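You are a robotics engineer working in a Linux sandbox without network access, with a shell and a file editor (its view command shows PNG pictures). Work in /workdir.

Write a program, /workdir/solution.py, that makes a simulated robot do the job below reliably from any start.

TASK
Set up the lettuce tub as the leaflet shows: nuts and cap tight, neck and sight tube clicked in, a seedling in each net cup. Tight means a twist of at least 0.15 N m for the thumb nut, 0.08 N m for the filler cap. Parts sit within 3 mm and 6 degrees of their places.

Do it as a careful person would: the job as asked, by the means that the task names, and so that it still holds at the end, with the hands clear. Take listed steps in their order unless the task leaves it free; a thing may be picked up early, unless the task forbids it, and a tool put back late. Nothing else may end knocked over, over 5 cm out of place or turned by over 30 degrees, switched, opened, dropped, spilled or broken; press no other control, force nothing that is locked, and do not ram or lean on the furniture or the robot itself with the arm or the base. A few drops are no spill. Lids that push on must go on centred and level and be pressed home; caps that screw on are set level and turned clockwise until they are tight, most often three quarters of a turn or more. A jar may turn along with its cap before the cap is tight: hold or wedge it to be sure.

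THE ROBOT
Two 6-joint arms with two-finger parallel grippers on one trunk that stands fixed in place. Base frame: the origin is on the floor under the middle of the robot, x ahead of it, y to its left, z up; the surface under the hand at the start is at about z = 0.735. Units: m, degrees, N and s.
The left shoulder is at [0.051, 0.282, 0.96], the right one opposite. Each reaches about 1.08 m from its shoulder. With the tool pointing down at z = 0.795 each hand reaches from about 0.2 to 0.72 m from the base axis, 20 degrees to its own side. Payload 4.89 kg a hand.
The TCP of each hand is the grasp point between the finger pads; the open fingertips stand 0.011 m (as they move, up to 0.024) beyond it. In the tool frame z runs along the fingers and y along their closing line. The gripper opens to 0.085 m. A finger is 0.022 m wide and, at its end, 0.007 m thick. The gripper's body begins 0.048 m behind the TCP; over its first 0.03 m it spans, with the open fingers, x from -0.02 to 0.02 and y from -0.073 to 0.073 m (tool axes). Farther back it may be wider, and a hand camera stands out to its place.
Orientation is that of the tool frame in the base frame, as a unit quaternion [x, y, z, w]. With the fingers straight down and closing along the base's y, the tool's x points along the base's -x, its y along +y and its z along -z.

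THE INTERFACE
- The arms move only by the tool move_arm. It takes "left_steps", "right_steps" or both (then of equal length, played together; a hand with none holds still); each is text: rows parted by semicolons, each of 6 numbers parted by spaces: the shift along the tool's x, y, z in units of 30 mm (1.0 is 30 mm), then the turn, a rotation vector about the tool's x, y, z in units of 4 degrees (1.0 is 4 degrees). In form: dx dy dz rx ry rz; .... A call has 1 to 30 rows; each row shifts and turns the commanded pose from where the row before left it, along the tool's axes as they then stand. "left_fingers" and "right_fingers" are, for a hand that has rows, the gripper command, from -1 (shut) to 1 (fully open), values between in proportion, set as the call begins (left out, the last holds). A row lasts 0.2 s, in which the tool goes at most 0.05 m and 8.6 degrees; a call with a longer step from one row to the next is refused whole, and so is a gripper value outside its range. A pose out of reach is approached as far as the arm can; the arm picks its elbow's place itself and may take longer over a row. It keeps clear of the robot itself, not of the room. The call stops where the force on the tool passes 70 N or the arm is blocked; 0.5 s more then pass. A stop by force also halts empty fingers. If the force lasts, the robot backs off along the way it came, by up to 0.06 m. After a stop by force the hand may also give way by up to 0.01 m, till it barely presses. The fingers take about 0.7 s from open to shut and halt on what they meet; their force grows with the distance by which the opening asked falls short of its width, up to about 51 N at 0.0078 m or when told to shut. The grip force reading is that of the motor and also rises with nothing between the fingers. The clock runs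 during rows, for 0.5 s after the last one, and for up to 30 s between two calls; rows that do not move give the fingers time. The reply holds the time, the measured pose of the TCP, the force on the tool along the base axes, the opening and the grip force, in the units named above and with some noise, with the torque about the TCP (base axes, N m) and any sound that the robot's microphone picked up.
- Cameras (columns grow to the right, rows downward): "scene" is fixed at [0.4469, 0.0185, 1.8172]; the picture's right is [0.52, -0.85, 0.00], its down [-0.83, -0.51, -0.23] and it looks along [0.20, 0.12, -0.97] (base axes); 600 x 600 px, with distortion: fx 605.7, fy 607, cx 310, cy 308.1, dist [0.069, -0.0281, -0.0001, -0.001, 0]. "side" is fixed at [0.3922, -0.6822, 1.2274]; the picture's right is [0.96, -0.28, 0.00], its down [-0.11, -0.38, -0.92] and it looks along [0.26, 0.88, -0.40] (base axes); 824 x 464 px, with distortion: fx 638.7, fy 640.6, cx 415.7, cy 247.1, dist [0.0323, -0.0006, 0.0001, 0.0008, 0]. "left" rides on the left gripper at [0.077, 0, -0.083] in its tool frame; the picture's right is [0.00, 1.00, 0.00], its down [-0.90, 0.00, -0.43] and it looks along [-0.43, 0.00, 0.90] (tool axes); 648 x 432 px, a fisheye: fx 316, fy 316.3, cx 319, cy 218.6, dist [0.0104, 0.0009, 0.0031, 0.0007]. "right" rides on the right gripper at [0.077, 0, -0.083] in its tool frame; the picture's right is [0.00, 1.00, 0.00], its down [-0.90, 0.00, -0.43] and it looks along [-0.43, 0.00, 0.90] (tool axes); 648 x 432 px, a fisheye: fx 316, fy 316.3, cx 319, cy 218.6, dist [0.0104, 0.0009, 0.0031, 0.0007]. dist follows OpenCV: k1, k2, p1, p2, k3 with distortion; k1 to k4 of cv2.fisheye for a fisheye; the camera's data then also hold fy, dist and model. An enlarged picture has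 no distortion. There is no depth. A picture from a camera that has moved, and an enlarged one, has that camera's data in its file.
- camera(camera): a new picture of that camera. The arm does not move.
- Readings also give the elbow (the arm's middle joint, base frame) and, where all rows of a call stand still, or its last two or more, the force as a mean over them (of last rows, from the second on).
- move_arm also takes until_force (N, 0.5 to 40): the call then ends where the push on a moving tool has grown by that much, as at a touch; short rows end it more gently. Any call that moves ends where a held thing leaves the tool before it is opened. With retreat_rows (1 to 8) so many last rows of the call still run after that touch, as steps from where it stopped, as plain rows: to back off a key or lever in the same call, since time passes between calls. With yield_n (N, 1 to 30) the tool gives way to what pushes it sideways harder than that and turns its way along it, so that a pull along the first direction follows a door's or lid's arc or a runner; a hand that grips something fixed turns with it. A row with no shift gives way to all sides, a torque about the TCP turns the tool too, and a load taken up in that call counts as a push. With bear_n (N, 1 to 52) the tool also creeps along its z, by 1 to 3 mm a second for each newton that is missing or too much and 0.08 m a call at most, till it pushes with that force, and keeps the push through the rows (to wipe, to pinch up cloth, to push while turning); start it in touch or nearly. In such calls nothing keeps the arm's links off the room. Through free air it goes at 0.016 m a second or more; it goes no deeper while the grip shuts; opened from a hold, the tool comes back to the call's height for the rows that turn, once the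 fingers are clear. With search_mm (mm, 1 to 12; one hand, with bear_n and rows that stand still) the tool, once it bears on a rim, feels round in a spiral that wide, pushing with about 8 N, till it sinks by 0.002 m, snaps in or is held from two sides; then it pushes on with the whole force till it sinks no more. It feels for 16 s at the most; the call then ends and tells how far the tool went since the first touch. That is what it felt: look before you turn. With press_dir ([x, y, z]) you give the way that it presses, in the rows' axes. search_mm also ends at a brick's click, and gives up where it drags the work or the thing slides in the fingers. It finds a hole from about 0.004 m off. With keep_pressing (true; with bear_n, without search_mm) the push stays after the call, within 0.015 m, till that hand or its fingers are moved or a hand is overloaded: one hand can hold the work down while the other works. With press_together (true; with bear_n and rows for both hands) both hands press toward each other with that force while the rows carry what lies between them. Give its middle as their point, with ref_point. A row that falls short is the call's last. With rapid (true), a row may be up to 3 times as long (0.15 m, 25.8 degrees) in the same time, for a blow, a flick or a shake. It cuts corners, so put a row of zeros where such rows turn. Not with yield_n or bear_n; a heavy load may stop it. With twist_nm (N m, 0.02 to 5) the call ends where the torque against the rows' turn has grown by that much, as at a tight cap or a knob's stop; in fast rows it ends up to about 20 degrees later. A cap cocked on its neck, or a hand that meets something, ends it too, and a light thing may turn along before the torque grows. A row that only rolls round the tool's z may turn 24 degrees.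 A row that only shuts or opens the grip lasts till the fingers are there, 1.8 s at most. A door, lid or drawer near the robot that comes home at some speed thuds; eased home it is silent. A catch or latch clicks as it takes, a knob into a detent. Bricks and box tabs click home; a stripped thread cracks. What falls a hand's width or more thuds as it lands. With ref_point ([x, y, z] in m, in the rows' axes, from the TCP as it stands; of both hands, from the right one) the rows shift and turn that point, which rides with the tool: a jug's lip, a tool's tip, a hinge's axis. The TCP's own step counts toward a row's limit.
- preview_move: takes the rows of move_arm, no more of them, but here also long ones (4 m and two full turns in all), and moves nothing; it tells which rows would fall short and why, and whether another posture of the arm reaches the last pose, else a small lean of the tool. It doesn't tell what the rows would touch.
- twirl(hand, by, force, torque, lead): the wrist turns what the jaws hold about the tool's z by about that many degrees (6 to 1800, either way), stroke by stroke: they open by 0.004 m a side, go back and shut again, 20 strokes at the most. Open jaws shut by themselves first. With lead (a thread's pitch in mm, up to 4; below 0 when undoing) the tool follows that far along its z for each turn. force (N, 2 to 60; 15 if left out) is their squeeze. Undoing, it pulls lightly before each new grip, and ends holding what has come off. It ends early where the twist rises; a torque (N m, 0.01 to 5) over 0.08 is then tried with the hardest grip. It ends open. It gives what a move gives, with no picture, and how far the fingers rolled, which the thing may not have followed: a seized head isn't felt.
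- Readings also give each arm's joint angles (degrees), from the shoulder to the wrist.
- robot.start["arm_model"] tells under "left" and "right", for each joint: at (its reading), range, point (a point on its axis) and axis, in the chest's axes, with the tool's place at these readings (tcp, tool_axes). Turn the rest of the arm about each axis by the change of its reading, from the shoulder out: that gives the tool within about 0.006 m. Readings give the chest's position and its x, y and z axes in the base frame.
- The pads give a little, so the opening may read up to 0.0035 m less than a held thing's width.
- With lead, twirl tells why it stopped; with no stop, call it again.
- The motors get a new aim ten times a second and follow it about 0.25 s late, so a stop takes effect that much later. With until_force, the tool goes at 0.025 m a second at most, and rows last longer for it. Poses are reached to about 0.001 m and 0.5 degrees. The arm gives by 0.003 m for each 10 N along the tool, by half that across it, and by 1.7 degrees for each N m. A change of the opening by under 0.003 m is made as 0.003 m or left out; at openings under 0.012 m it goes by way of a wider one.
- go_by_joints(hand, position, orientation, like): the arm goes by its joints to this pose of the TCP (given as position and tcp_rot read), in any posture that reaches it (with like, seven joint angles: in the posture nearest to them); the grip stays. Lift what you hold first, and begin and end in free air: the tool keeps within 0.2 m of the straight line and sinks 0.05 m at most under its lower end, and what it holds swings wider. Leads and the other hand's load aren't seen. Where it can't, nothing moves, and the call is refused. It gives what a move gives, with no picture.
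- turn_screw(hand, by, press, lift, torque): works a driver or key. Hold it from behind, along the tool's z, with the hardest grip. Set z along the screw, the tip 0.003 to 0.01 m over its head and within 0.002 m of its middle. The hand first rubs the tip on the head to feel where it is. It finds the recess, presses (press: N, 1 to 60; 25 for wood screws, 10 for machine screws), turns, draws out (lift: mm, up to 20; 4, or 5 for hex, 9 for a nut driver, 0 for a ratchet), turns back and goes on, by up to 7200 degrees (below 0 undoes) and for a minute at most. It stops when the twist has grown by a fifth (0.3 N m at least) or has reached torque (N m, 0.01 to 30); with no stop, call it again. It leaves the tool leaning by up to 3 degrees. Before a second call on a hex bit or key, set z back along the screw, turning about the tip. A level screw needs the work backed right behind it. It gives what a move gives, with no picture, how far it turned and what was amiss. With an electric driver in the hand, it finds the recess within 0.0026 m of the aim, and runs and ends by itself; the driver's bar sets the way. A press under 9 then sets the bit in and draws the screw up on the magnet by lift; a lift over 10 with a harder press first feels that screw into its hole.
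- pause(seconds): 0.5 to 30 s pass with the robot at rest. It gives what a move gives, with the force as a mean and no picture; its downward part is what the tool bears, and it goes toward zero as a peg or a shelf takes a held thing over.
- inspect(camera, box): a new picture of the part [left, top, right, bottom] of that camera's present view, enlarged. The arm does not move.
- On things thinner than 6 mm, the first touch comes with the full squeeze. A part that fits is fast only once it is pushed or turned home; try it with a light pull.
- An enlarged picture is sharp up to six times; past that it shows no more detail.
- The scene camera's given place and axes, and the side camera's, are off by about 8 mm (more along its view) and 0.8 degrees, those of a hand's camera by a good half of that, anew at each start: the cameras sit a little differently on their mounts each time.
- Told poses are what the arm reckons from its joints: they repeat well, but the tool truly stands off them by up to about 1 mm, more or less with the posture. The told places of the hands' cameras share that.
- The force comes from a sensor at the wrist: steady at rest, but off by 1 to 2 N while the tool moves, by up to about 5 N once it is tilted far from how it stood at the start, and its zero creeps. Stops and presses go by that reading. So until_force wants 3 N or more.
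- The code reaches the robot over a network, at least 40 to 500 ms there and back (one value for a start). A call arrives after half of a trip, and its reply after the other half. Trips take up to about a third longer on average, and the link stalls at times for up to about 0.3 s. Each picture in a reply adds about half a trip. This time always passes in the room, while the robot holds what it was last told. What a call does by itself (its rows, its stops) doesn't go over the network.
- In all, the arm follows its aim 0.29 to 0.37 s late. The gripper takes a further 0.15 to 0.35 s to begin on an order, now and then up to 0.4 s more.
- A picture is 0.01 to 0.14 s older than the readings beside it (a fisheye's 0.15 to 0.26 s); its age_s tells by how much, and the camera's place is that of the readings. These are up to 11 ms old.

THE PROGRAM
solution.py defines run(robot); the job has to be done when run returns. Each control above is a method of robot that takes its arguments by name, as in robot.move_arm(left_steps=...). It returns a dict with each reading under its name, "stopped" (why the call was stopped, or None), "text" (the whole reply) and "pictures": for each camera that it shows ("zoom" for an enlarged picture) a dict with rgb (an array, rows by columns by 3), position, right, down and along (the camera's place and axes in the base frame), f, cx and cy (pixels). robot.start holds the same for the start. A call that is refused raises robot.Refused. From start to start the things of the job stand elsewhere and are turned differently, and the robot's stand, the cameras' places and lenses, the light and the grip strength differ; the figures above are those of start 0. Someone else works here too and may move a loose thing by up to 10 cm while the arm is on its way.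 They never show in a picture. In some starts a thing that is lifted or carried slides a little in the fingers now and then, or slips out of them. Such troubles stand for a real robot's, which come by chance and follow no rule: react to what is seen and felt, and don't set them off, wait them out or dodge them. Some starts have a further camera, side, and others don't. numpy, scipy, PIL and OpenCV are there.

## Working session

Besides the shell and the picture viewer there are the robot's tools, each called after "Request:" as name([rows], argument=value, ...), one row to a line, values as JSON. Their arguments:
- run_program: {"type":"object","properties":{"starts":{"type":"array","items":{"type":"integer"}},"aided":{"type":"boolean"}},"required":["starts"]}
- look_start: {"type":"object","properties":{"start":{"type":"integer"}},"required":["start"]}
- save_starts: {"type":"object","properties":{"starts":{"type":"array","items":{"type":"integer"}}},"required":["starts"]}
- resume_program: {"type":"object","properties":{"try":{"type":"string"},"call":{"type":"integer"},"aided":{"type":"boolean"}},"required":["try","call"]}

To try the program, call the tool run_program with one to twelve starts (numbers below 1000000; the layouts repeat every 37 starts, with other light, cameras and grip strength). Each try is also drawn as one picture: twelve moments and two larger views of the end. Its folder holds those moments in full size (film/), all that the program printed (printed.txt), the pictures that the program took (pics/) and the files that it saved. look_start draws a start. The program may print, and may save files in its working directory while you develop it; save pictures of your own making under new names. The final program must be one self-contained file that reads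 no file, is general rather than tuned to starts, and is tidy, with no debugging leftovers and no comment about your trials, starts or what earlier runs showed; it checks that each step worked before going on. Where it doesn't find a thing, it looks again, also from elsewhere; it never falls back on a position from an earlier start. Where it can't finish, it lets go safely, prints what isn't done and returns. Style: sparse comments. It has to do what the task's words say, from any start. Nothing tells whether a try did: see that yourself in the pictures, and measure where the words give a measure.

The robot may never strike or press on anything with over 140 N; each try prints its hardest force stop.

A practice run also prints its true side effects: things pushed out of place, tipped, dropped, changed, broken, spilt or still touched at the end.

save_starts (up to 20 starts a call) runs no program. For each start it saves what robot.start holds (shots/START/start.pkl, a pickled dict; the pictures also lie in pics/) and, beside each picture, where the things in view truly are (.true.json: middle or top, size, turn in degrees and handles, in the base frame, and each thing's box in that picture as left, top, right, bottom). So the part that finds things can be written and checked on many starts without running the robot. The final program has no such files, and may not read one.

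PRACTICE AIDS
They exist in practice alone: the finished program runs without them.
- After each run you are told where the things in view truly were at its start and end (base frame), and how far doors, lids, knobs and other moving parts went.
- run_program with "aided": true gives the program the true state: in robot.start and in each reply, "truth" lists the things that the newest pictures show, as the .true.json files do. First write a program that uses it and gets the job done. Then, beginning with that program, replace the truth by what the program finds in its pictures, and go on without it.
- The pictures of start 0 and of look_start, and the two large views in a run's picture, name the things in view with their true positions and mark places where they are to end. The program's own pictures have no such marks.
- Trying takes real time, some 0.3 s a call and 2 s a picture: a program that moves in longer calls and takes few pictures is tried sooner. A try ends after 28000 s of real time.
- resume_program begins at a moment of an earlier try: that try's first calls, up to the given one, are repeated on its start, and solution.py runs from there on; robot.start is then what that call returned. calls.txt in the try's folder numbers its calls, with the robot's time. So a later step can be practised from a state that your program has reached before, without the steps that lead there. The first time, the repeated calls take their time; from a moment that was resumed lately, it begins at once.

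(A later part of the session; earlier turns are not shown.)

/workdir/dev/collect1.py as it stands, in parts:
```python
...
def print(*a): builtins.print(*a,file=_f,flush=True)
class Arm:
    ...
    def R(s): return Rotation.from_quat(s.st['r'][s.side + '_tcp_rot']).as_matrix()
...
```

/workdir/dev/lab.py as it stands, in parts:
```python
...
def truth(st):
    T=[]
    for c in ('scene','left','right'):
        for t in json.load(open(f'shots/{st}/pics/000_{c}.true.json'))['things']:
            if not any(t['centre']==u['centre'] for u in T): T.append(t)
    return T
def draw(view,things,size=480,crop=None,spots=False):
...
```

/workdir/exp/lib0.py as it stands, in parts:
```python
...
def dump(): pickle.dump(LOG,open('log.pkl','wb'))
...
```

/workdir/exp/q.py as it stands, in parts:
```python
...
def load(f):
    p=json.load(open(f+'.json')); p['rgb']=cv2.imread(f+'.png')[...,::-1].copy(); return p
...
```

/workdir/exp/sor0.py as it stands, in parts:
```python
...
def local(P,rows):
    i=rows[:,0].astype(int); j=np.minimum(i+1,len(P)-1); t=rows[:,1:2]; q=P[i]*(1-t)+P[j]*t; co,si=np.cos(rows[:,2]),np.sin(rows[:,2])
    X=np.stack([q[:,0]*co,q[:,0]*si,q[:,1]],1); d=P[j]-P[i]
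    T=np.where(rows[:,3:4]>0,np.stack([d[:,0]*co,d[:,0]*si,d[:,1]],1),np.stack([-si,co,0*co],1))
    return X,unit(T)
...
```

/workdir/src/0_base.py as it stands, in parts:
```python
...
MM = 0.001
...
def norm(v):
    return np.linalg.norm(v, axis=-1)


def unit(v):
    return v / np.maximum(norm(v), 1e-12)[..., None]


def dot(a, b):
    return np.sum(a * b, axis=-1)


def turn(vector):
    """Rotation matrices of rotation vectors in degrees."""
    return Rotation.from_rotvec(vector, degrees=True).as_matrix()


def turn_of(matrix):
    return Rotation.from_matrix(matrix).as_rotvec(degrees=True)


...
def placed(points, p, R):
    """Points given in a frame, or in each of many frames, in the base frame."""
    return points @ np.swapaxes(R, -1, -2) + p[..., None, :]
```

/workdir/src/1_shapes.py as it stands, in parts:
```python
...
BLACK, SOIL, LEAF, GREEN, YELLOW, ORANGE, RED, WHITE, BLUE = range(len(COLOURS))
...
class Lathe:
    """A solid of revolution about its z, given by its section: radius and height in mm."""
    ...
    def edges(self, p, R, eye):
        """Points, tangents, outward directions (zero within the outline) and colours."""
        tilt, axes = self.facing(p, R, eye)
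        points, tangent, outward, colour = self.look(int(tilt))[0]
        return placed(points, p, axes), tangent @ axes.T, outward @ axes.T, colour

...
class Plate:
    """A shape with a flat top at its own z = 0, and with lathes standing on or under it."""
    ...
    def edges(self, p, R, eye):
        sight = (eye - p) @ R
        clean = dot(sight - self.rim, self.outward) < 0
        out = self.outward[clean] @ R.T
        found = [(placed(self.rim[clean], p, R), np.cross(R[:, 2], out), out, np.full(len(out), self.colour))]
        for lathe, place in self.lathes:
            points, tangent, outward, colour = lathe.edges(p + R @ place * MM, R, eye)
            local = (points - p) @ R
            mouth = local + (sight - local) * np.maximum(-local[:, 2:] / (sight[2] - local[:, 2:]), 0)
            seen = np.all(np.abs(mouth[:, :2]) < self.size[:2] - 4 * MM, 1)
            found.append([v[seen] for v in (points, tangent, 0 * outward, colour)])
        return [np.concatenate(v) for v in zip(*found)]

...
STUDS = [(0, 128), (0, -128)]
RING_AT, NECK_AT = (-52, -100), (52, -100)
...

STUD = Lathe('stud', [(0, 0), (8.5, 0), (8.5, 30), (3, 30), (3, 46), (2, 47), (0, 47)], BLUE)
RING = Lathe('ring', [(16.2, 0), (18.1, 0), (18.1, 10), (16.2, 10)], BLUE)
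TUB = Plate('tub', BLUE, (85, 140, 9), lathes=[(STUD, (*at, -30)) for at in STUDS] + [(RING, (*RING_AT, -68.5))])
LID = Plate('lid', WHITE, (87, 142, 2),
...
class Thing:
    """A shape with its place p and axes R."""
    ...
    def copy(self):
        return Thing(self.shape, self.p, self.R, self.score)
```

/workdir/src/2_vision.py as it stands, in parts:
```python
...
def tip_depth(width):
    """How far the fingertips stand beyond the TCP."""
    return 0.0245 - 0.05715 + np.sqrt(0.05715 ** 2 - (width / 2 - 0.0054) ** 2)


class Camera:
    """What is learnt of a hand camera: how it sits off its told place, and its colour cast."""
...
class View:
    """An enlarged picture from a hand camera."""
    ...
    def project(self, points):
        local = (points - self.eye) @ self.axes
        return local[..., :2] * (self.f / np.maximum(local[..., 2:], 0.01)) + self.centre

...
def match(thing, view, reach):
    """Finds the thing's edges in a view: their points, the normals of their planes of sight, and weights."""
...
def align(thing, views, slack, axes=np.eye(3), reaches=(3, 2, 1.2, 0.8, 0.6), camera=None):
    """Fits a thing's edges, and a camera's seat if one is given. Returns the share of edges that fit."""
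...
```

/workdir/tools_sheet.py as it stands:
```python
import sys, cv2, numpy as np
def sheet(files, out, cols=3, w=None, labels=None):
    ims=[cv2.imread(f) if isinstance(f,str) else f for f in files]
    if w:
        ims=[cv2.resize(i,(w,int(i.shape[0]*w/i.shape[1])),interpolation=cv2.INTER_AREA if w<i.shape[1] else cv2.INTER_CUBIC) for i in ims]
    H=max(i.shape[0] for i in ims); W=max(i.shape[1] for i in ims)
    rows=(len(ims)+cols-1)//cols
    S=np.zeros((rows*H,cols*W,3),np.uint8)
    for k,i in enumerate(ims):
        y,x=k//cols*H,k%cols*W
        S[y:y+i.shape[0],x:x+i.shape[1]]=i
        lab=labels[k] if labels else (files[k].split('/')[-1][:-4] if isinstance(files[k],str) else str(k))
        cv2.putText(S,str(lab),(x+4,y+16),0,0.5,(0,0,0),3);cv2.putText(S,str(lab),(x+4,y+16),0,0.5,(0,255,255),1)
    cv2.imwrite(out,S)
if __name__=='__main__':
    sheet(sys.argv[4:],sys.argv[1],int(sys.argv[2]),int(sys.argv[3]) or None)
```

View /workdir/tmp/a.png

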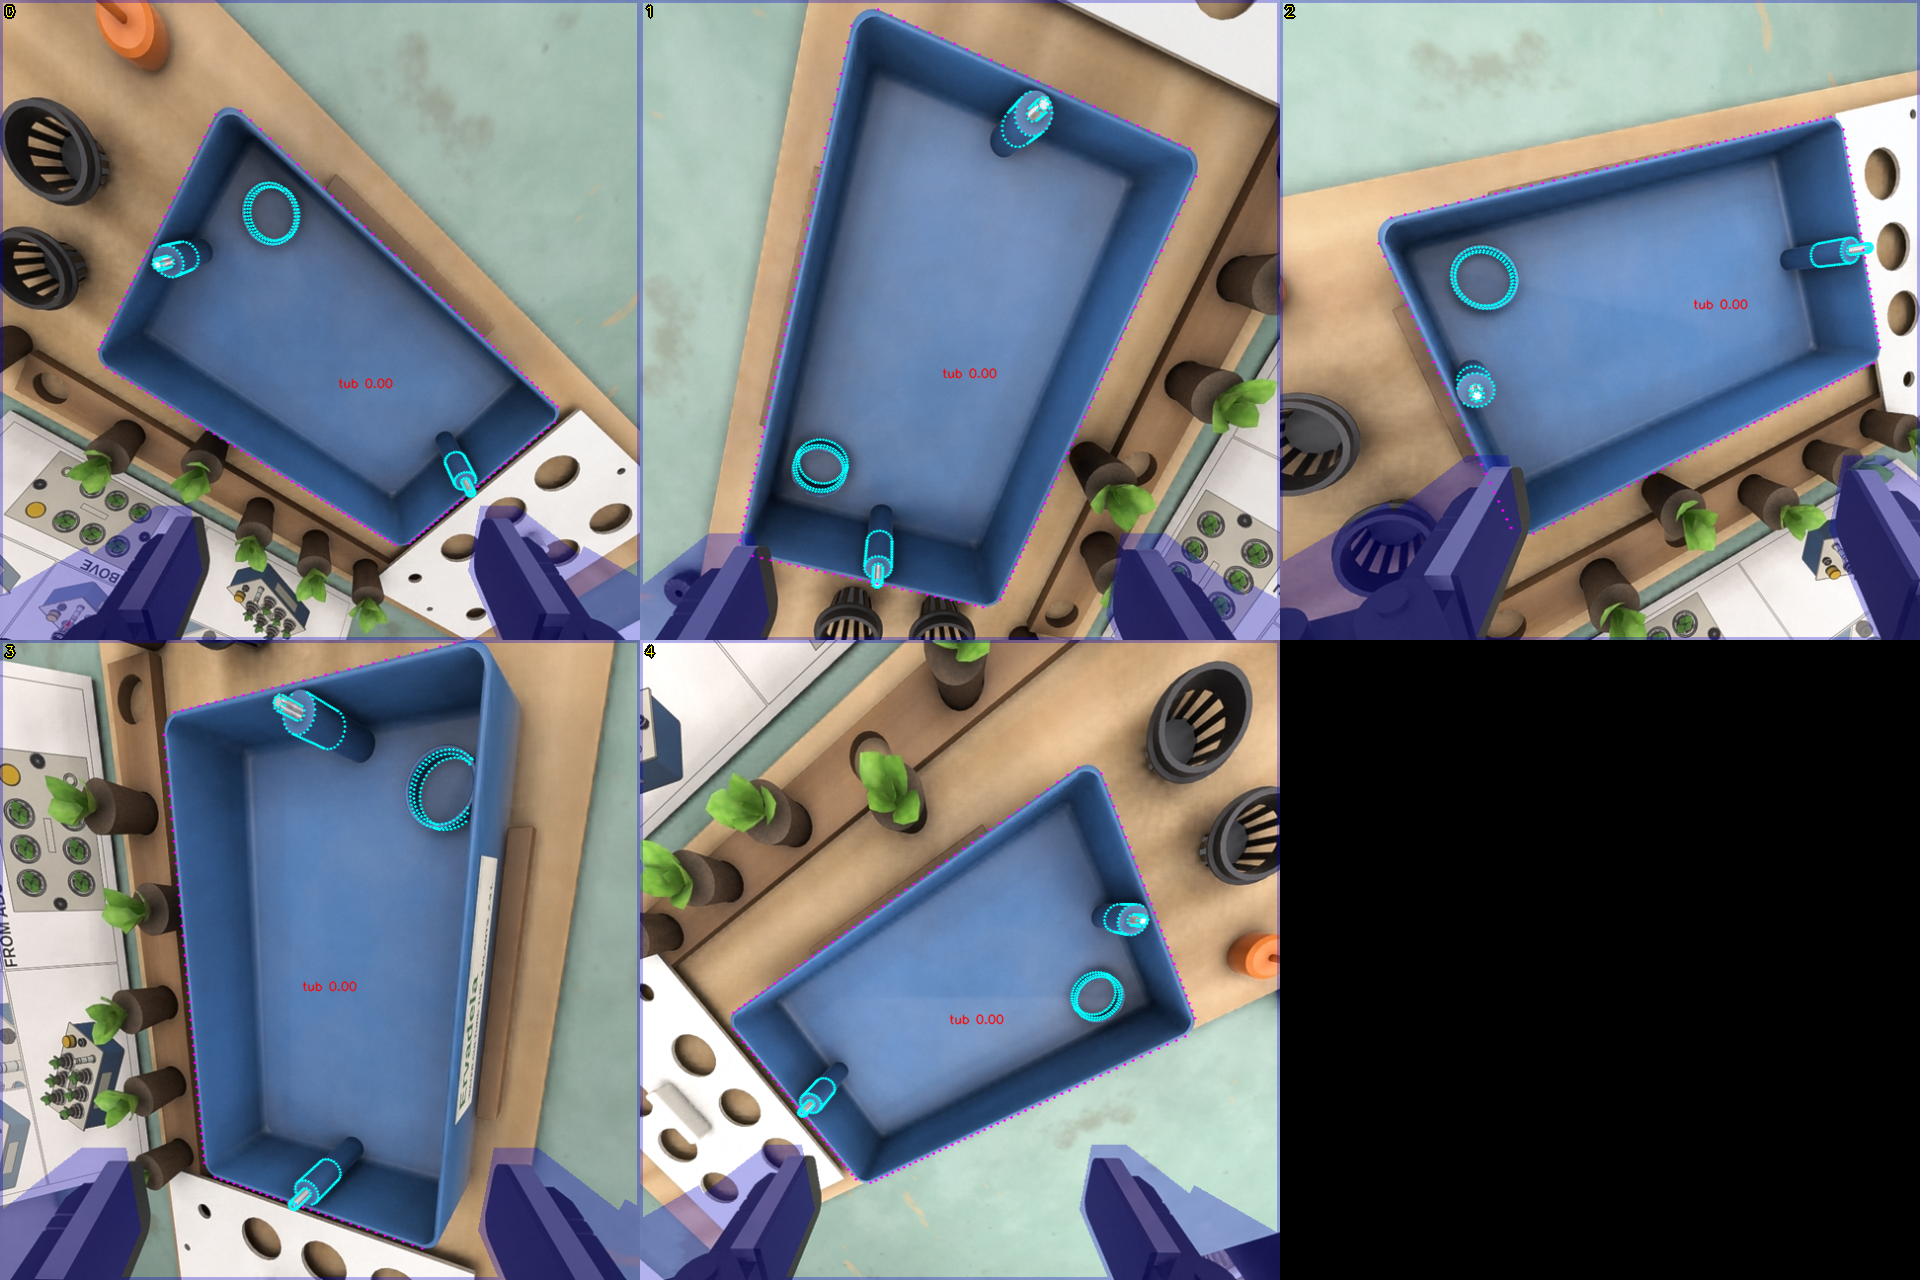

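```bash
cd /workdir && cat > dev/t_geo.py <<'EOF'
exec(open('dev/lab.py').read())
cal=pickle.load(open('tmp/cal.pkl','rb'))
sets=[]
for st in range(12):
    L=pickle.load(open(f'runs/011_start{st}/log.pkl','rb'))
    for side in ('left','right'):
        cam=Camera(); cam.shift,cam.twist,p,R=cal[st,side]
        for l in L:
            if l['side']==side and l['tag']=='cal':
                v=View(l['pic'],cam,l['w']); v.log=None; v.evidence=v.evidence.astype(np.float16); sets.append((st,side,v,Thing(TUB,p,R)))
sets=sets[::2]
par=dict(hx=85,hy=140,sy=128,br=8.5,bz=0,sh=17,sr=3,rx=-52,ry=-100,rz=-58.5,ri=16.2,ro=18.1)
def make(hx,hy,sy,br,bz,sh,sr,rx,ry,rz,ri,ro):
    S=Lathe('stud',[(0,0),(br,0),(br,30+bz),(sr,30+bz),(sr,29+sh),(sr-1,30+sh),(0,30+sh)],BLUE); Rg=Lathe('ring',[(ri,0),(ro,0),(ro,10),(ri,10)],BLUE)
    return Plate('tub',BLUE,(hx,hy,9),lathes=[(S,(0,s*sy,-30)) for s in(1,-1)]+[(Rg,(rx,ry,rz-10))])
for it in range(6):
    T=make(**par); A=np.zeros((12,12)); b=np.zeros(12); qs=[]
    for st,side,v,t in sets:
        t.shape=T; qs.append(align(t,[v],np.array([5,5,5,1,1,1]),reaches=(1.4,1)))
        X,n,w=match(t,v,1.0); g=dot(n,X-v.eye)/MM; x=(X-t.p)@t.R/MM; nl=n@t.R
        J=np.zeros((len(g),12)); ds=x[:,:2]-np.c_[0*g,np.sign(x[:,1])*par['sy']]; dr=x[:,:2]-[par['rx'],par['ry']]
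        stud=norm(ds)<9.3; ring=(norm(dr)<19)&(x[:,2]<-40); rim=~stud&~ring
        ex=np.abs(np.abs(x[:,0])-par['hx'])<.01
        J[:,0]=rim*ex*np.sign(x[:,0])*nl[:,0]; J[:,1]=rim*~ex*np.sign(x[:,1])*nl[:,1]; J[:,2]=stud*np.sign(x[:,1])*nl[:,1]
        boss=stud&(norm(ds)>5); pin=stud&~boss
        J[:,3]=boss*dot(unit(ds),nl[:,:2]); J[:,4]=stud*(np.abs(x[:,2]-par['bz'])<.05)*nl[:,2]; J[:,5]=pin*(x[:,2]>par['sh']-1.05)*nl[:,2]; J[:,6]=pin*dot(unit(ds),nl[:,:2])
        J[:,7]=ring*nl[:,0]; J[:,8]=ring*nl[:,1]; J[:,9]=ring*nl[:,2]; inner=norm(dr)<par['ri']+.5
        J[:,10]=ring*inner*dot(unit(dr),nl[:,:2]); J[:,11]=ring*~inner*dot(unit(dr),nl[:,:2])
        w=w*(x[:,2]>-29.9+(-35)*ring)/(1+(g/0.3)**2); P=np.c_[n,np.cross(X-t.p,n)/100/MM]
        J-=P@np.linalg.solve(P.T*w@P+np.eye(6)*.01,P.T*w@J); A+=J.T*w@J; b+=J.T*w@g
    A[2,2]+=1e6
    d=-np.linalg.solve(A+np.eye(12),b)*1.5
    par={k:round(v+e,2) for (k,v),e in zip(par.items(),d)}; print('%.2f'%np.mean(qs),{k:float(v) for k,v in par.items()})
EOF
python3 dev/t_geo.py
```

```text
Traceback (most recent call last):
  File "/workdir/dev/t_geo.py", line 19, in <module>
    t.shape=T; qs.append(align(t,[v],np.array([5,5,5,1,1,1]),reaches=(1.4,1)))
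                         ~~~~~^^^^^^^^^^^^^^^^^^^^^^^^^^^^^^^^^^^^^^^^^^^^^^^
  File "<string>", line 419, in align
  File "<string>", line 401, in match
RuntimeError: array type dtype('float16') not supported
```

```bash
cd /workdir && sed -i 's/ v.evidence=v.evidence.astype(np.float16);//' dev/t_geo.py && sed -i "s/if l\['side'\]==side and l\['tag'\]=='cal':/if l['side']==side and l['tag']=='cal' and RNG.random()<0.5:/; s/^sets=sets\[::2\]//" dev/t_geo.py && python3 dev/t_geo.py
```

```text
0.63 {'hx': 85.02, 'hy': 139.8, 'sy': 128.0, 'br': 8.66, 'bz': 0.56, 'sh': 17.29, 'sr': 3.06, 'rx': -52.02, 'ry': -99.95, 'rz': -57.69, 'ri': 16.23, 'ro': 18.01}
0.66 {'hx': 85.02, 'hy': 139.76, 'sy': 128.0, 'br': 8.68, 'bz': 0.77, 'sh': 17.5, 'sr': 3.08, 'rx': -52.05, 'ry': -99.93, 'rz': -57.12, 'ri': 16.29, 'ro': 17.95}
0.66 {'hx': 85.05, 'hy': 139.78, 'sy': 128.0, 'br': 8.68, 'bz': 0.91, 'sh': 17.67, 'sr': 3.09, 'rx': -52.06, 'ry': -99.9, 'rz': -56.66, 'ri': 16.37, 'ro': 17.9}
0.66 {'hx': 85.06, 'hy': 139.78, 'sy': 128.0, 'br': 8.68, 'bz': 1.0, 'sh': 17.76, 'sr': 3.1, 'rx': -52.07, 'ry': -99.86, 'rz': -56.27, 'ri': 16.44, 'ro': 17.86}
0.66 {'hx': 85.06, 'hy': 139.77, 'sy': 128.0, 'br': 8.68, 'bz': 1.03, 'sh': 17.8, 'sr': 3.11, 'rx': -52.07, 'ry': -99.81, 'rz': -55.95, 'ri': 16.51, 'ro': 17.82}
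0.67 {'hx': 85.06, 'hy': 139.77, 'sy': 128.0, 'br': 8.68, 'bz': 1.07, 'sh': 17.83, 'sr': 3.11, 'rx': -52.07, 'ry': -99.77, 'rz': -55.7, 'ri': 16.58, 'ro': 17.78}
```

```bash
cd /workdir && cat > dev/t_fing.py <<'EOF'
exec(open('dev/lab.py').read())
cal=pickle.load(open('tmp/cal.pkl','rb'))
ims=[]
for st in (0,1,4,5,8,10):
    L=pickle.load(open(f'runs/011_start{st}/log.pkl','rb'))
    for side in ('left','right'):
        cam=Camera(); cam.shift,cam.twist,p,R=cal[st,side]
        best=max([l for l in L if l['side']==side and l['tag']!='first'],key=lambda l:min(648-l['pic']['cy']-0.5*l['pic']['f'],l['pic']['cx']-.5*l['pic']['f'],648-l['pic']['cx']-.5*l['pic']['f']))
        v=View(best['pic'],cam,best['w']); im=v.rgb[...,::-1].astype(np.uint8)
        im=cv2.resize(im,None,fx=1,fy=1).copy(); w=0.0853/2; z=tip_depth(0.0853)
        for s in(-1,1):
            P=np.array([[-.011,s*w,z-.0375],[-.011,s*w,z],[.011,s*w,z],[.011,s*w,z-.0375]])
            cv2.polylines(im,[np.round(v.project(placed(P,v.tool_p,v.tool_R))*16).astype(np.int32)],True,(255,0,255),1,cv2.LINE_AA,4)
        y0=int(v.project(v.tool_p+v.tool_R@[0.011,0,z])[1])-15
        ims.append(np.pad(im,((0,200),(0,0),(0,0)))[y0:y0+190]); print(st,side,best['w'],cam.shift*1000)
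sheet(ims,'tmp/a.png',2,800)
EOF
python3 dev/t_fing.py
```

```text
0 left 0.0853 [-6.08  1.51  2.04]
0 right 0.0853 [-1.89 -1.43 -6.92]
1 left 0.0851 [-1.14  5.43 -0.79]
1 right 0.0851 [-0.09  0.72  0.61]
4 left 0.0852 [ 1.69  4.77 -1.16]
4 right 0.0852 [-0.55 -7.35 -0.41]
5 left 0.0853 [ 2.41 -3.99 -3.82]
5 right 0.0853 [3.02 3.2  0.06]
8 left 0.085 [ 1.23  4.66 -7.1 ]
8 right 0.085 [-3.69  2.56  1.16]
10 left 0.0851 [-4.54  5.9  -0.97]
10 right 0.0851 [ 1.21 -2.88  0.26]
```

View /workdir/tmp/a.png

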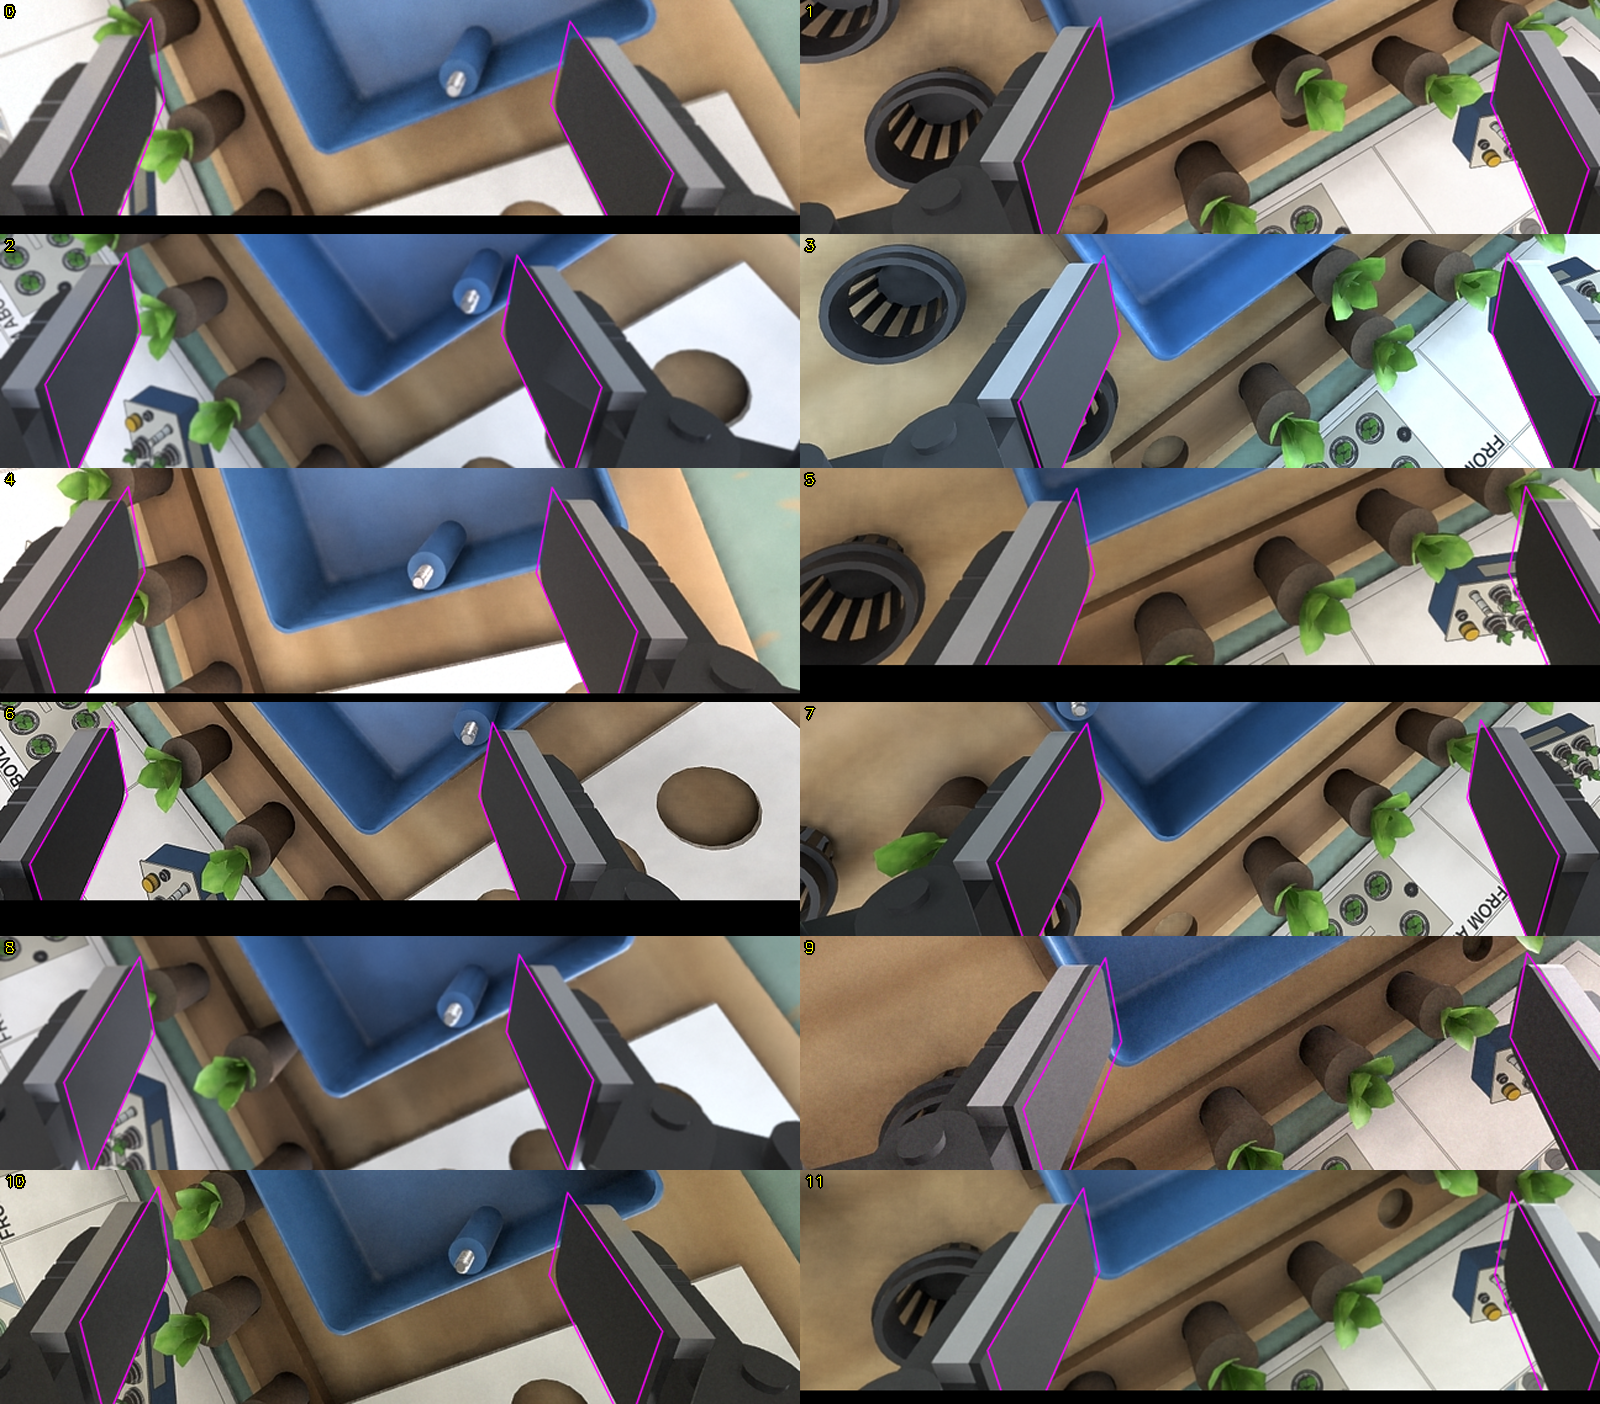

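```bash
cd /workdir && python3 - <<'EOF'
import re
s=open('src/1_shapes.py').read()
s=s.replace("""STUD = Lathe('stud', [(0, 0), (8.5, 0), (8.5, 30), (3, 30), (3, 46), (2, 47), (0, 47)], BLUE)
RING = Lathe('ring', [(16.2, 0), (18.1, 0), (18.1, 10), (16.2, 10)], BLUE)
TUB = Plate('tub', BLUE, (85, 140, 9), lathes=[(STUD, (*at, -30)) for at in STUDS] + [(RING, (*RING_AT, -68.5))])""",
"""STUD = Lathe('stud', [(0, 0), (8.6, 0), (8.6, 30), (3.1, 30), (3.1, 45.8), (2.1, 46.8), (0, 46.8)], BLUE)
TUB = Plate('tub', BLUE, (85.05, 139.8, 9), lathes=[(STUD, (*at, -29)) for at in STUDS])""")
s=s.replace("""            local = (points - p) @ R
            mouth = local + (sight - local) * np.maximum(-local[:, 2:] / (sight[2] - local[:, 2:]), 0)
            seen = np.all(np.abs(mouth[:, :2]) < self.size[:2] - 4 * MM, 1)
""","""            seen = (points - p) @ R[:, 2] > -15 * MM
""")
open('src/1_shapes.py','w').write(s)
EOF
cat > dev/t_cal2.py <<'EOF'
exec(open('dev/lab.py').read())
cal=pickle.load(open('tmp/cal.pkl','rb')); res={}
for st in range(12):
    L=pickle.load(open(f'runs/011_start{st}/log.pkl','rb'))
    lid=[t for t in truth(st) if 'lid' in t['name']][0]['centre']; c=np.array([lid[0]-.045,lid[1]-.28,.815])
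    for side in ('left','right'):
        cam=Camera(); V=[View(l['pic'],cam,l['w']) for i,l in enumerate(L) if l['side']==side and (l['tag']=='cal' or i in(9,10,16,19))]
        tub=Thing(TUB,c+[0.004,-0.005,0],turn([0,0,1.]))
        q=align(tub,V,np.array([20,20,1,.05,.05,5]),reaches=(14,10,6,4,2.5,1.4,1.2,1.2),camera=cam)
        print(st,side,'q %.2f'%q,(tub.p-c)*1000,turn_of(tub.R)[2].round(2),cam.shift*1000,turn_of(cam.twist))
        res[st,side]=(cam.shift,cam.twist,tub.p,tub.R)
        if st in(0,7,8):
          for v in V:
            t=tub.copy(); q=align(t,[v],np.array([5,5,.01,.01,.01,1]),reaches=(2.5,1.4,1,0.8))
            print('     %.2f'%q,(t.p-c)*1000,turn_of(t.R)[2].round(2))
pickle.dump(res,open('tmp/cal.pkl','wb'))
EOF
python3 dev/t_cal2.py
```

```text
0 left q 0.65 [0.83 0.52 0.72] 0.33 [-5.48  1.71  2.37] [ 0.05  0.29 -0.5 ]
     0.75 [0.08 0.26 0.72] 0.03
     0.56 [1.51 0.51 0.72] 0.74
     0.70 [1.16 0.57 0.72] 0.32
     0.78 [-0.03  0.57  0.72] 0.04
     0.72 [1.05 0.69 0.72] 0.35
     0.56 [ 0.38 -0.74  0.72] -0.02
     0.86 [ 0.3  -0.99  0.72] 0.32
0 right q 0.87 [-0.8 -0.2  0.8] -0.08 [-2.08 -1.24 -6.62] [-0.17 -0.13 -0.39]
     0.83 [-0.64 -0.23  0.8 ] -0.06
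     0.96 [-0.72 -0.16  0.8 ] -0.05
     0.95 [-0.88 -0.26  0.8 ] -0.09
     0.94 [-0.8  -0.15  0.8 ] -0.13
     0.79 [-0.88 -0.29  0.8 ] -0.1
     0.91 [-1.    0.18  0.8 ] -0.0
     0.71 [-0.52 -0.09  0.8 ] -0.04
1 left q 0.77 [ 0.71  0.35 -0.12] 0.03 [-0.9   4.81 -0.32] [ 0.2  -0.04 -0.34]
1 right q 0.86 [ 0.65 -0.04  0.61] -0.09 [-0.16  0.92  0.69] [ 0.16 -0.22  0.54]
2 left q 0.82 [-0.97 -1.04 -0.52] -0.02 [-1.17  2.22 -3.67] [-0.2  -0.44 -0.3 ]
2 right q 0.75 [-0.2   0.23  0.18] -0.21 [-0.64  4.18  6.34] [ 0.08 -0.03  0.07]
3 left q 0.78 [ 1.08 -1.26 -0.3 ] -0.0 [-2.33  2.03  6.01] [ 0.3  -0.18  0.1 ]
3 right q 0.76 [-0.4  -0.94  0.64] -0.14 [-0.56 -2.82 -5.78] [-0.01  0.43 -0.1 ]
4 left q 0.72 [ 0.81 -1.36  0.33] 0.1 [ 1.31  5.51 -0.73] [ 0.1   0.17 -0.16]
4 right q 0.66 [-0.19 -2.59  0.49] -0.31 [-1.51 -6.41  0.17] [0.08 0.01 0.33]
5 left q 0.86 [0.86 1.29 0.13] 0.1 [ 2.61 -3.95 -3.85] [ 0.4  -0.06 -0.45]
5 right q 0.88 [ 1.18 -0.04  0.26] 0.02 [2.9  2.58 0.53] [-0.02  0.82  0.4 ]
6 left q 0.76 [-1.09 -0.45 -0.9 ] -0.04 [ 5.34  1.25 -6.33] [-0.62 -0.17 -0.11]
6 right q 0.52 [ 0.55  2.75 -0.03] -0.49 [-1.04 -1.12  0.77] [-0.22  0.01  0.34]
7 left q 0.61 [0.77 1.31 0.03] 0.16 [-1.92  0.37 -5.09] [ 0.45  0.26 -0.  ]
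     0.78 [0.15 0.98 0.03] -0.14
     0.47 [1.21 1.29 0.03] 0.22
     0.69 [0.89 1.61 0.03] 0.08
     0.71 [0.77 1.46 0.03] 0.12
     0.73 [0.85 1.44 0.03] 0.19
     0.47 [ 2.19 -0.21  0.03] 0.75
     0.85 [ 0.66 -0.32  0.03] 0.33
7 right q 0.55 [ 1.37  1.61 -1.61] -0.31 [-4.59  0.38  8.95] [-0.33 -0.51 -0.09]
     0.61 [ 1.21  1.91 -1.61] -0.6
     0.80 [ 1.42  1.72 -1.61] -0.32
     0.68 [ 0.23  1.04 -1.61] 0.14
     0.56 [ 0.21  1.6  -1.61] -0.67
     0.50 [ 2.17  1.15 -1.61] 0.24
     0.86 [ 1.24  1.78 -1.61] -0.25
     0.58 [ 2.44 -0.07 -1.61] 0.07
8 left q 0.72 [ 0.48 -0.48  0.24] -0.04 [ 1.39  4.56 -6.8 ] [ 0.61 -0.34  0.02]
     0.78 [ 0.45 -0.79  0.24] -0.01
     0.73 [ 0.45 -0.55  0.24] -0.1
     0.74 [ 0.54 -0.65  0.24] 0.08
     0.69 [ 0.37 -0.48  0.24] -0.06
     0.80 [0.55 0.11 0.24] -0.08
     0.77 [-0.54 -0.07  0.24] -0.44
     0.90 [ 0.76 -0.04  0.24] 0.1
8 right q 0.81 [ 1.21 -0.76 -0.11] -0.11 [-3.74  2.47  2.03] [0.32 0.14 0.08]
     0.83 [ 1.16 -0.82 -0.11] -0.07
     0.88 [ 1.03 -0.66 -0.11] -0.09
     0.90 [ 1.36 -0.75 -0.11] -0.16
     0.84 [ 1.2  -0.95 -0.11] -0.02
     0.79 [ 1.2  -0.72 -0.11] -0.1
     0.91 [ 1.28 -0.33 -0.11] -0.15
     0.80 [ 1.32 -0.55 -0.11] -0.15
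9 left q 0.67 [ 0.68 -0.94  0.09] 0.21 [ 1.39  1.92 -4.68] [ 0.51 -0.33 -0.43]
9 right q 0.80 [-0.02 -0.86  0.37] -0.07 [-0.01 -2.26 -2.24] [-0.59  0.03  0.56]
10 left q 0.83 [ 0.22 -0.14  0.14] -0.01 [-4.31  4.17  0.15] [-0.19 -0.68 -0.25]
10 right q 0.77 [ 0.32 -0.13  0.51] -0.07 [ 0.04 -1.95  2.52] [ 0.48 -0.1   0.38]
11 left q 0.86 [-0.58 -1.48 -0.3 ] 0.03 [-3.36  1.58 -8.3 ] [-0.09  0.22 -0.1 ]
11 right q 0.78 [-1.08 -0.28  0.47] -0.1 [ 1.95 -3.15 -6.78] [-0.54  0.08  0.45]
```

```bash
cd /workdir && cat >> dev/lab.py <<'EOF'
def draw_match(view,t,reach,size=640,crop=None,gain=1):
    im=draw(view,[],size,crop); k=size/view.rgb.shape[0]; o=np.zeros(2)
    if crop is not None:
        uv=view.project(crop.shape.edges(crop.p,crop.R,view.eye)[0]); lo,hi=uv.min(0),uv.max(0); r=(hi-lo).max()*0.7; k=size/2/r; o=(lo+hi)/2-r
    X,n,w=match(t,view,reach); g=dot(n,X-view.eye)
    a=(view.project(X)-o)*k; b=(view.project(X-gain*g[:,None]*n)-o)*k
    for p,q,ww in zip(a,b,w):
        P,Q=[tuple(np.round(z*16).astype(int)) for z in(p,q)]; col=(0,255,255) if ww>.5 else (0,128,255) if ww>.2 else (0,0,255)
        cv2.circle(im,P,12,(255,0,255),-1,cv2.LINE_AA,4)
        if ww>0: cv2.line(im,P,Q,col,1,cv2.LINE_AA,4)
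    return im
EOF
cat > dev/t3.py <<'EOF'
exec(open('dev/lab.py').read())
cal=pickle.load(open('tmp/cal.pkl','rb')); ims=[]
for st,side in((7,'right'),(0,'left')):
    L=pickle.load(open(f'runs/011_start{st}/log.pkl','rb'))
    cam=Camera(); cam.shift,cam.twist,p,R=cal[st,side]
    V=[View(l['pic'],cam,l['w']) for i,l in enumerate(L) if l['side']==side and l['tag']=='cal']
    ims+=[draw_match(v,Thing(TUB,p,R),4,600,gain=8) for v in (V[:2]+V[3:4])]
sheet(ims,'tmp/a.png',3)
EOF
python3 dev/t3.py
```

```text
(no output)
```

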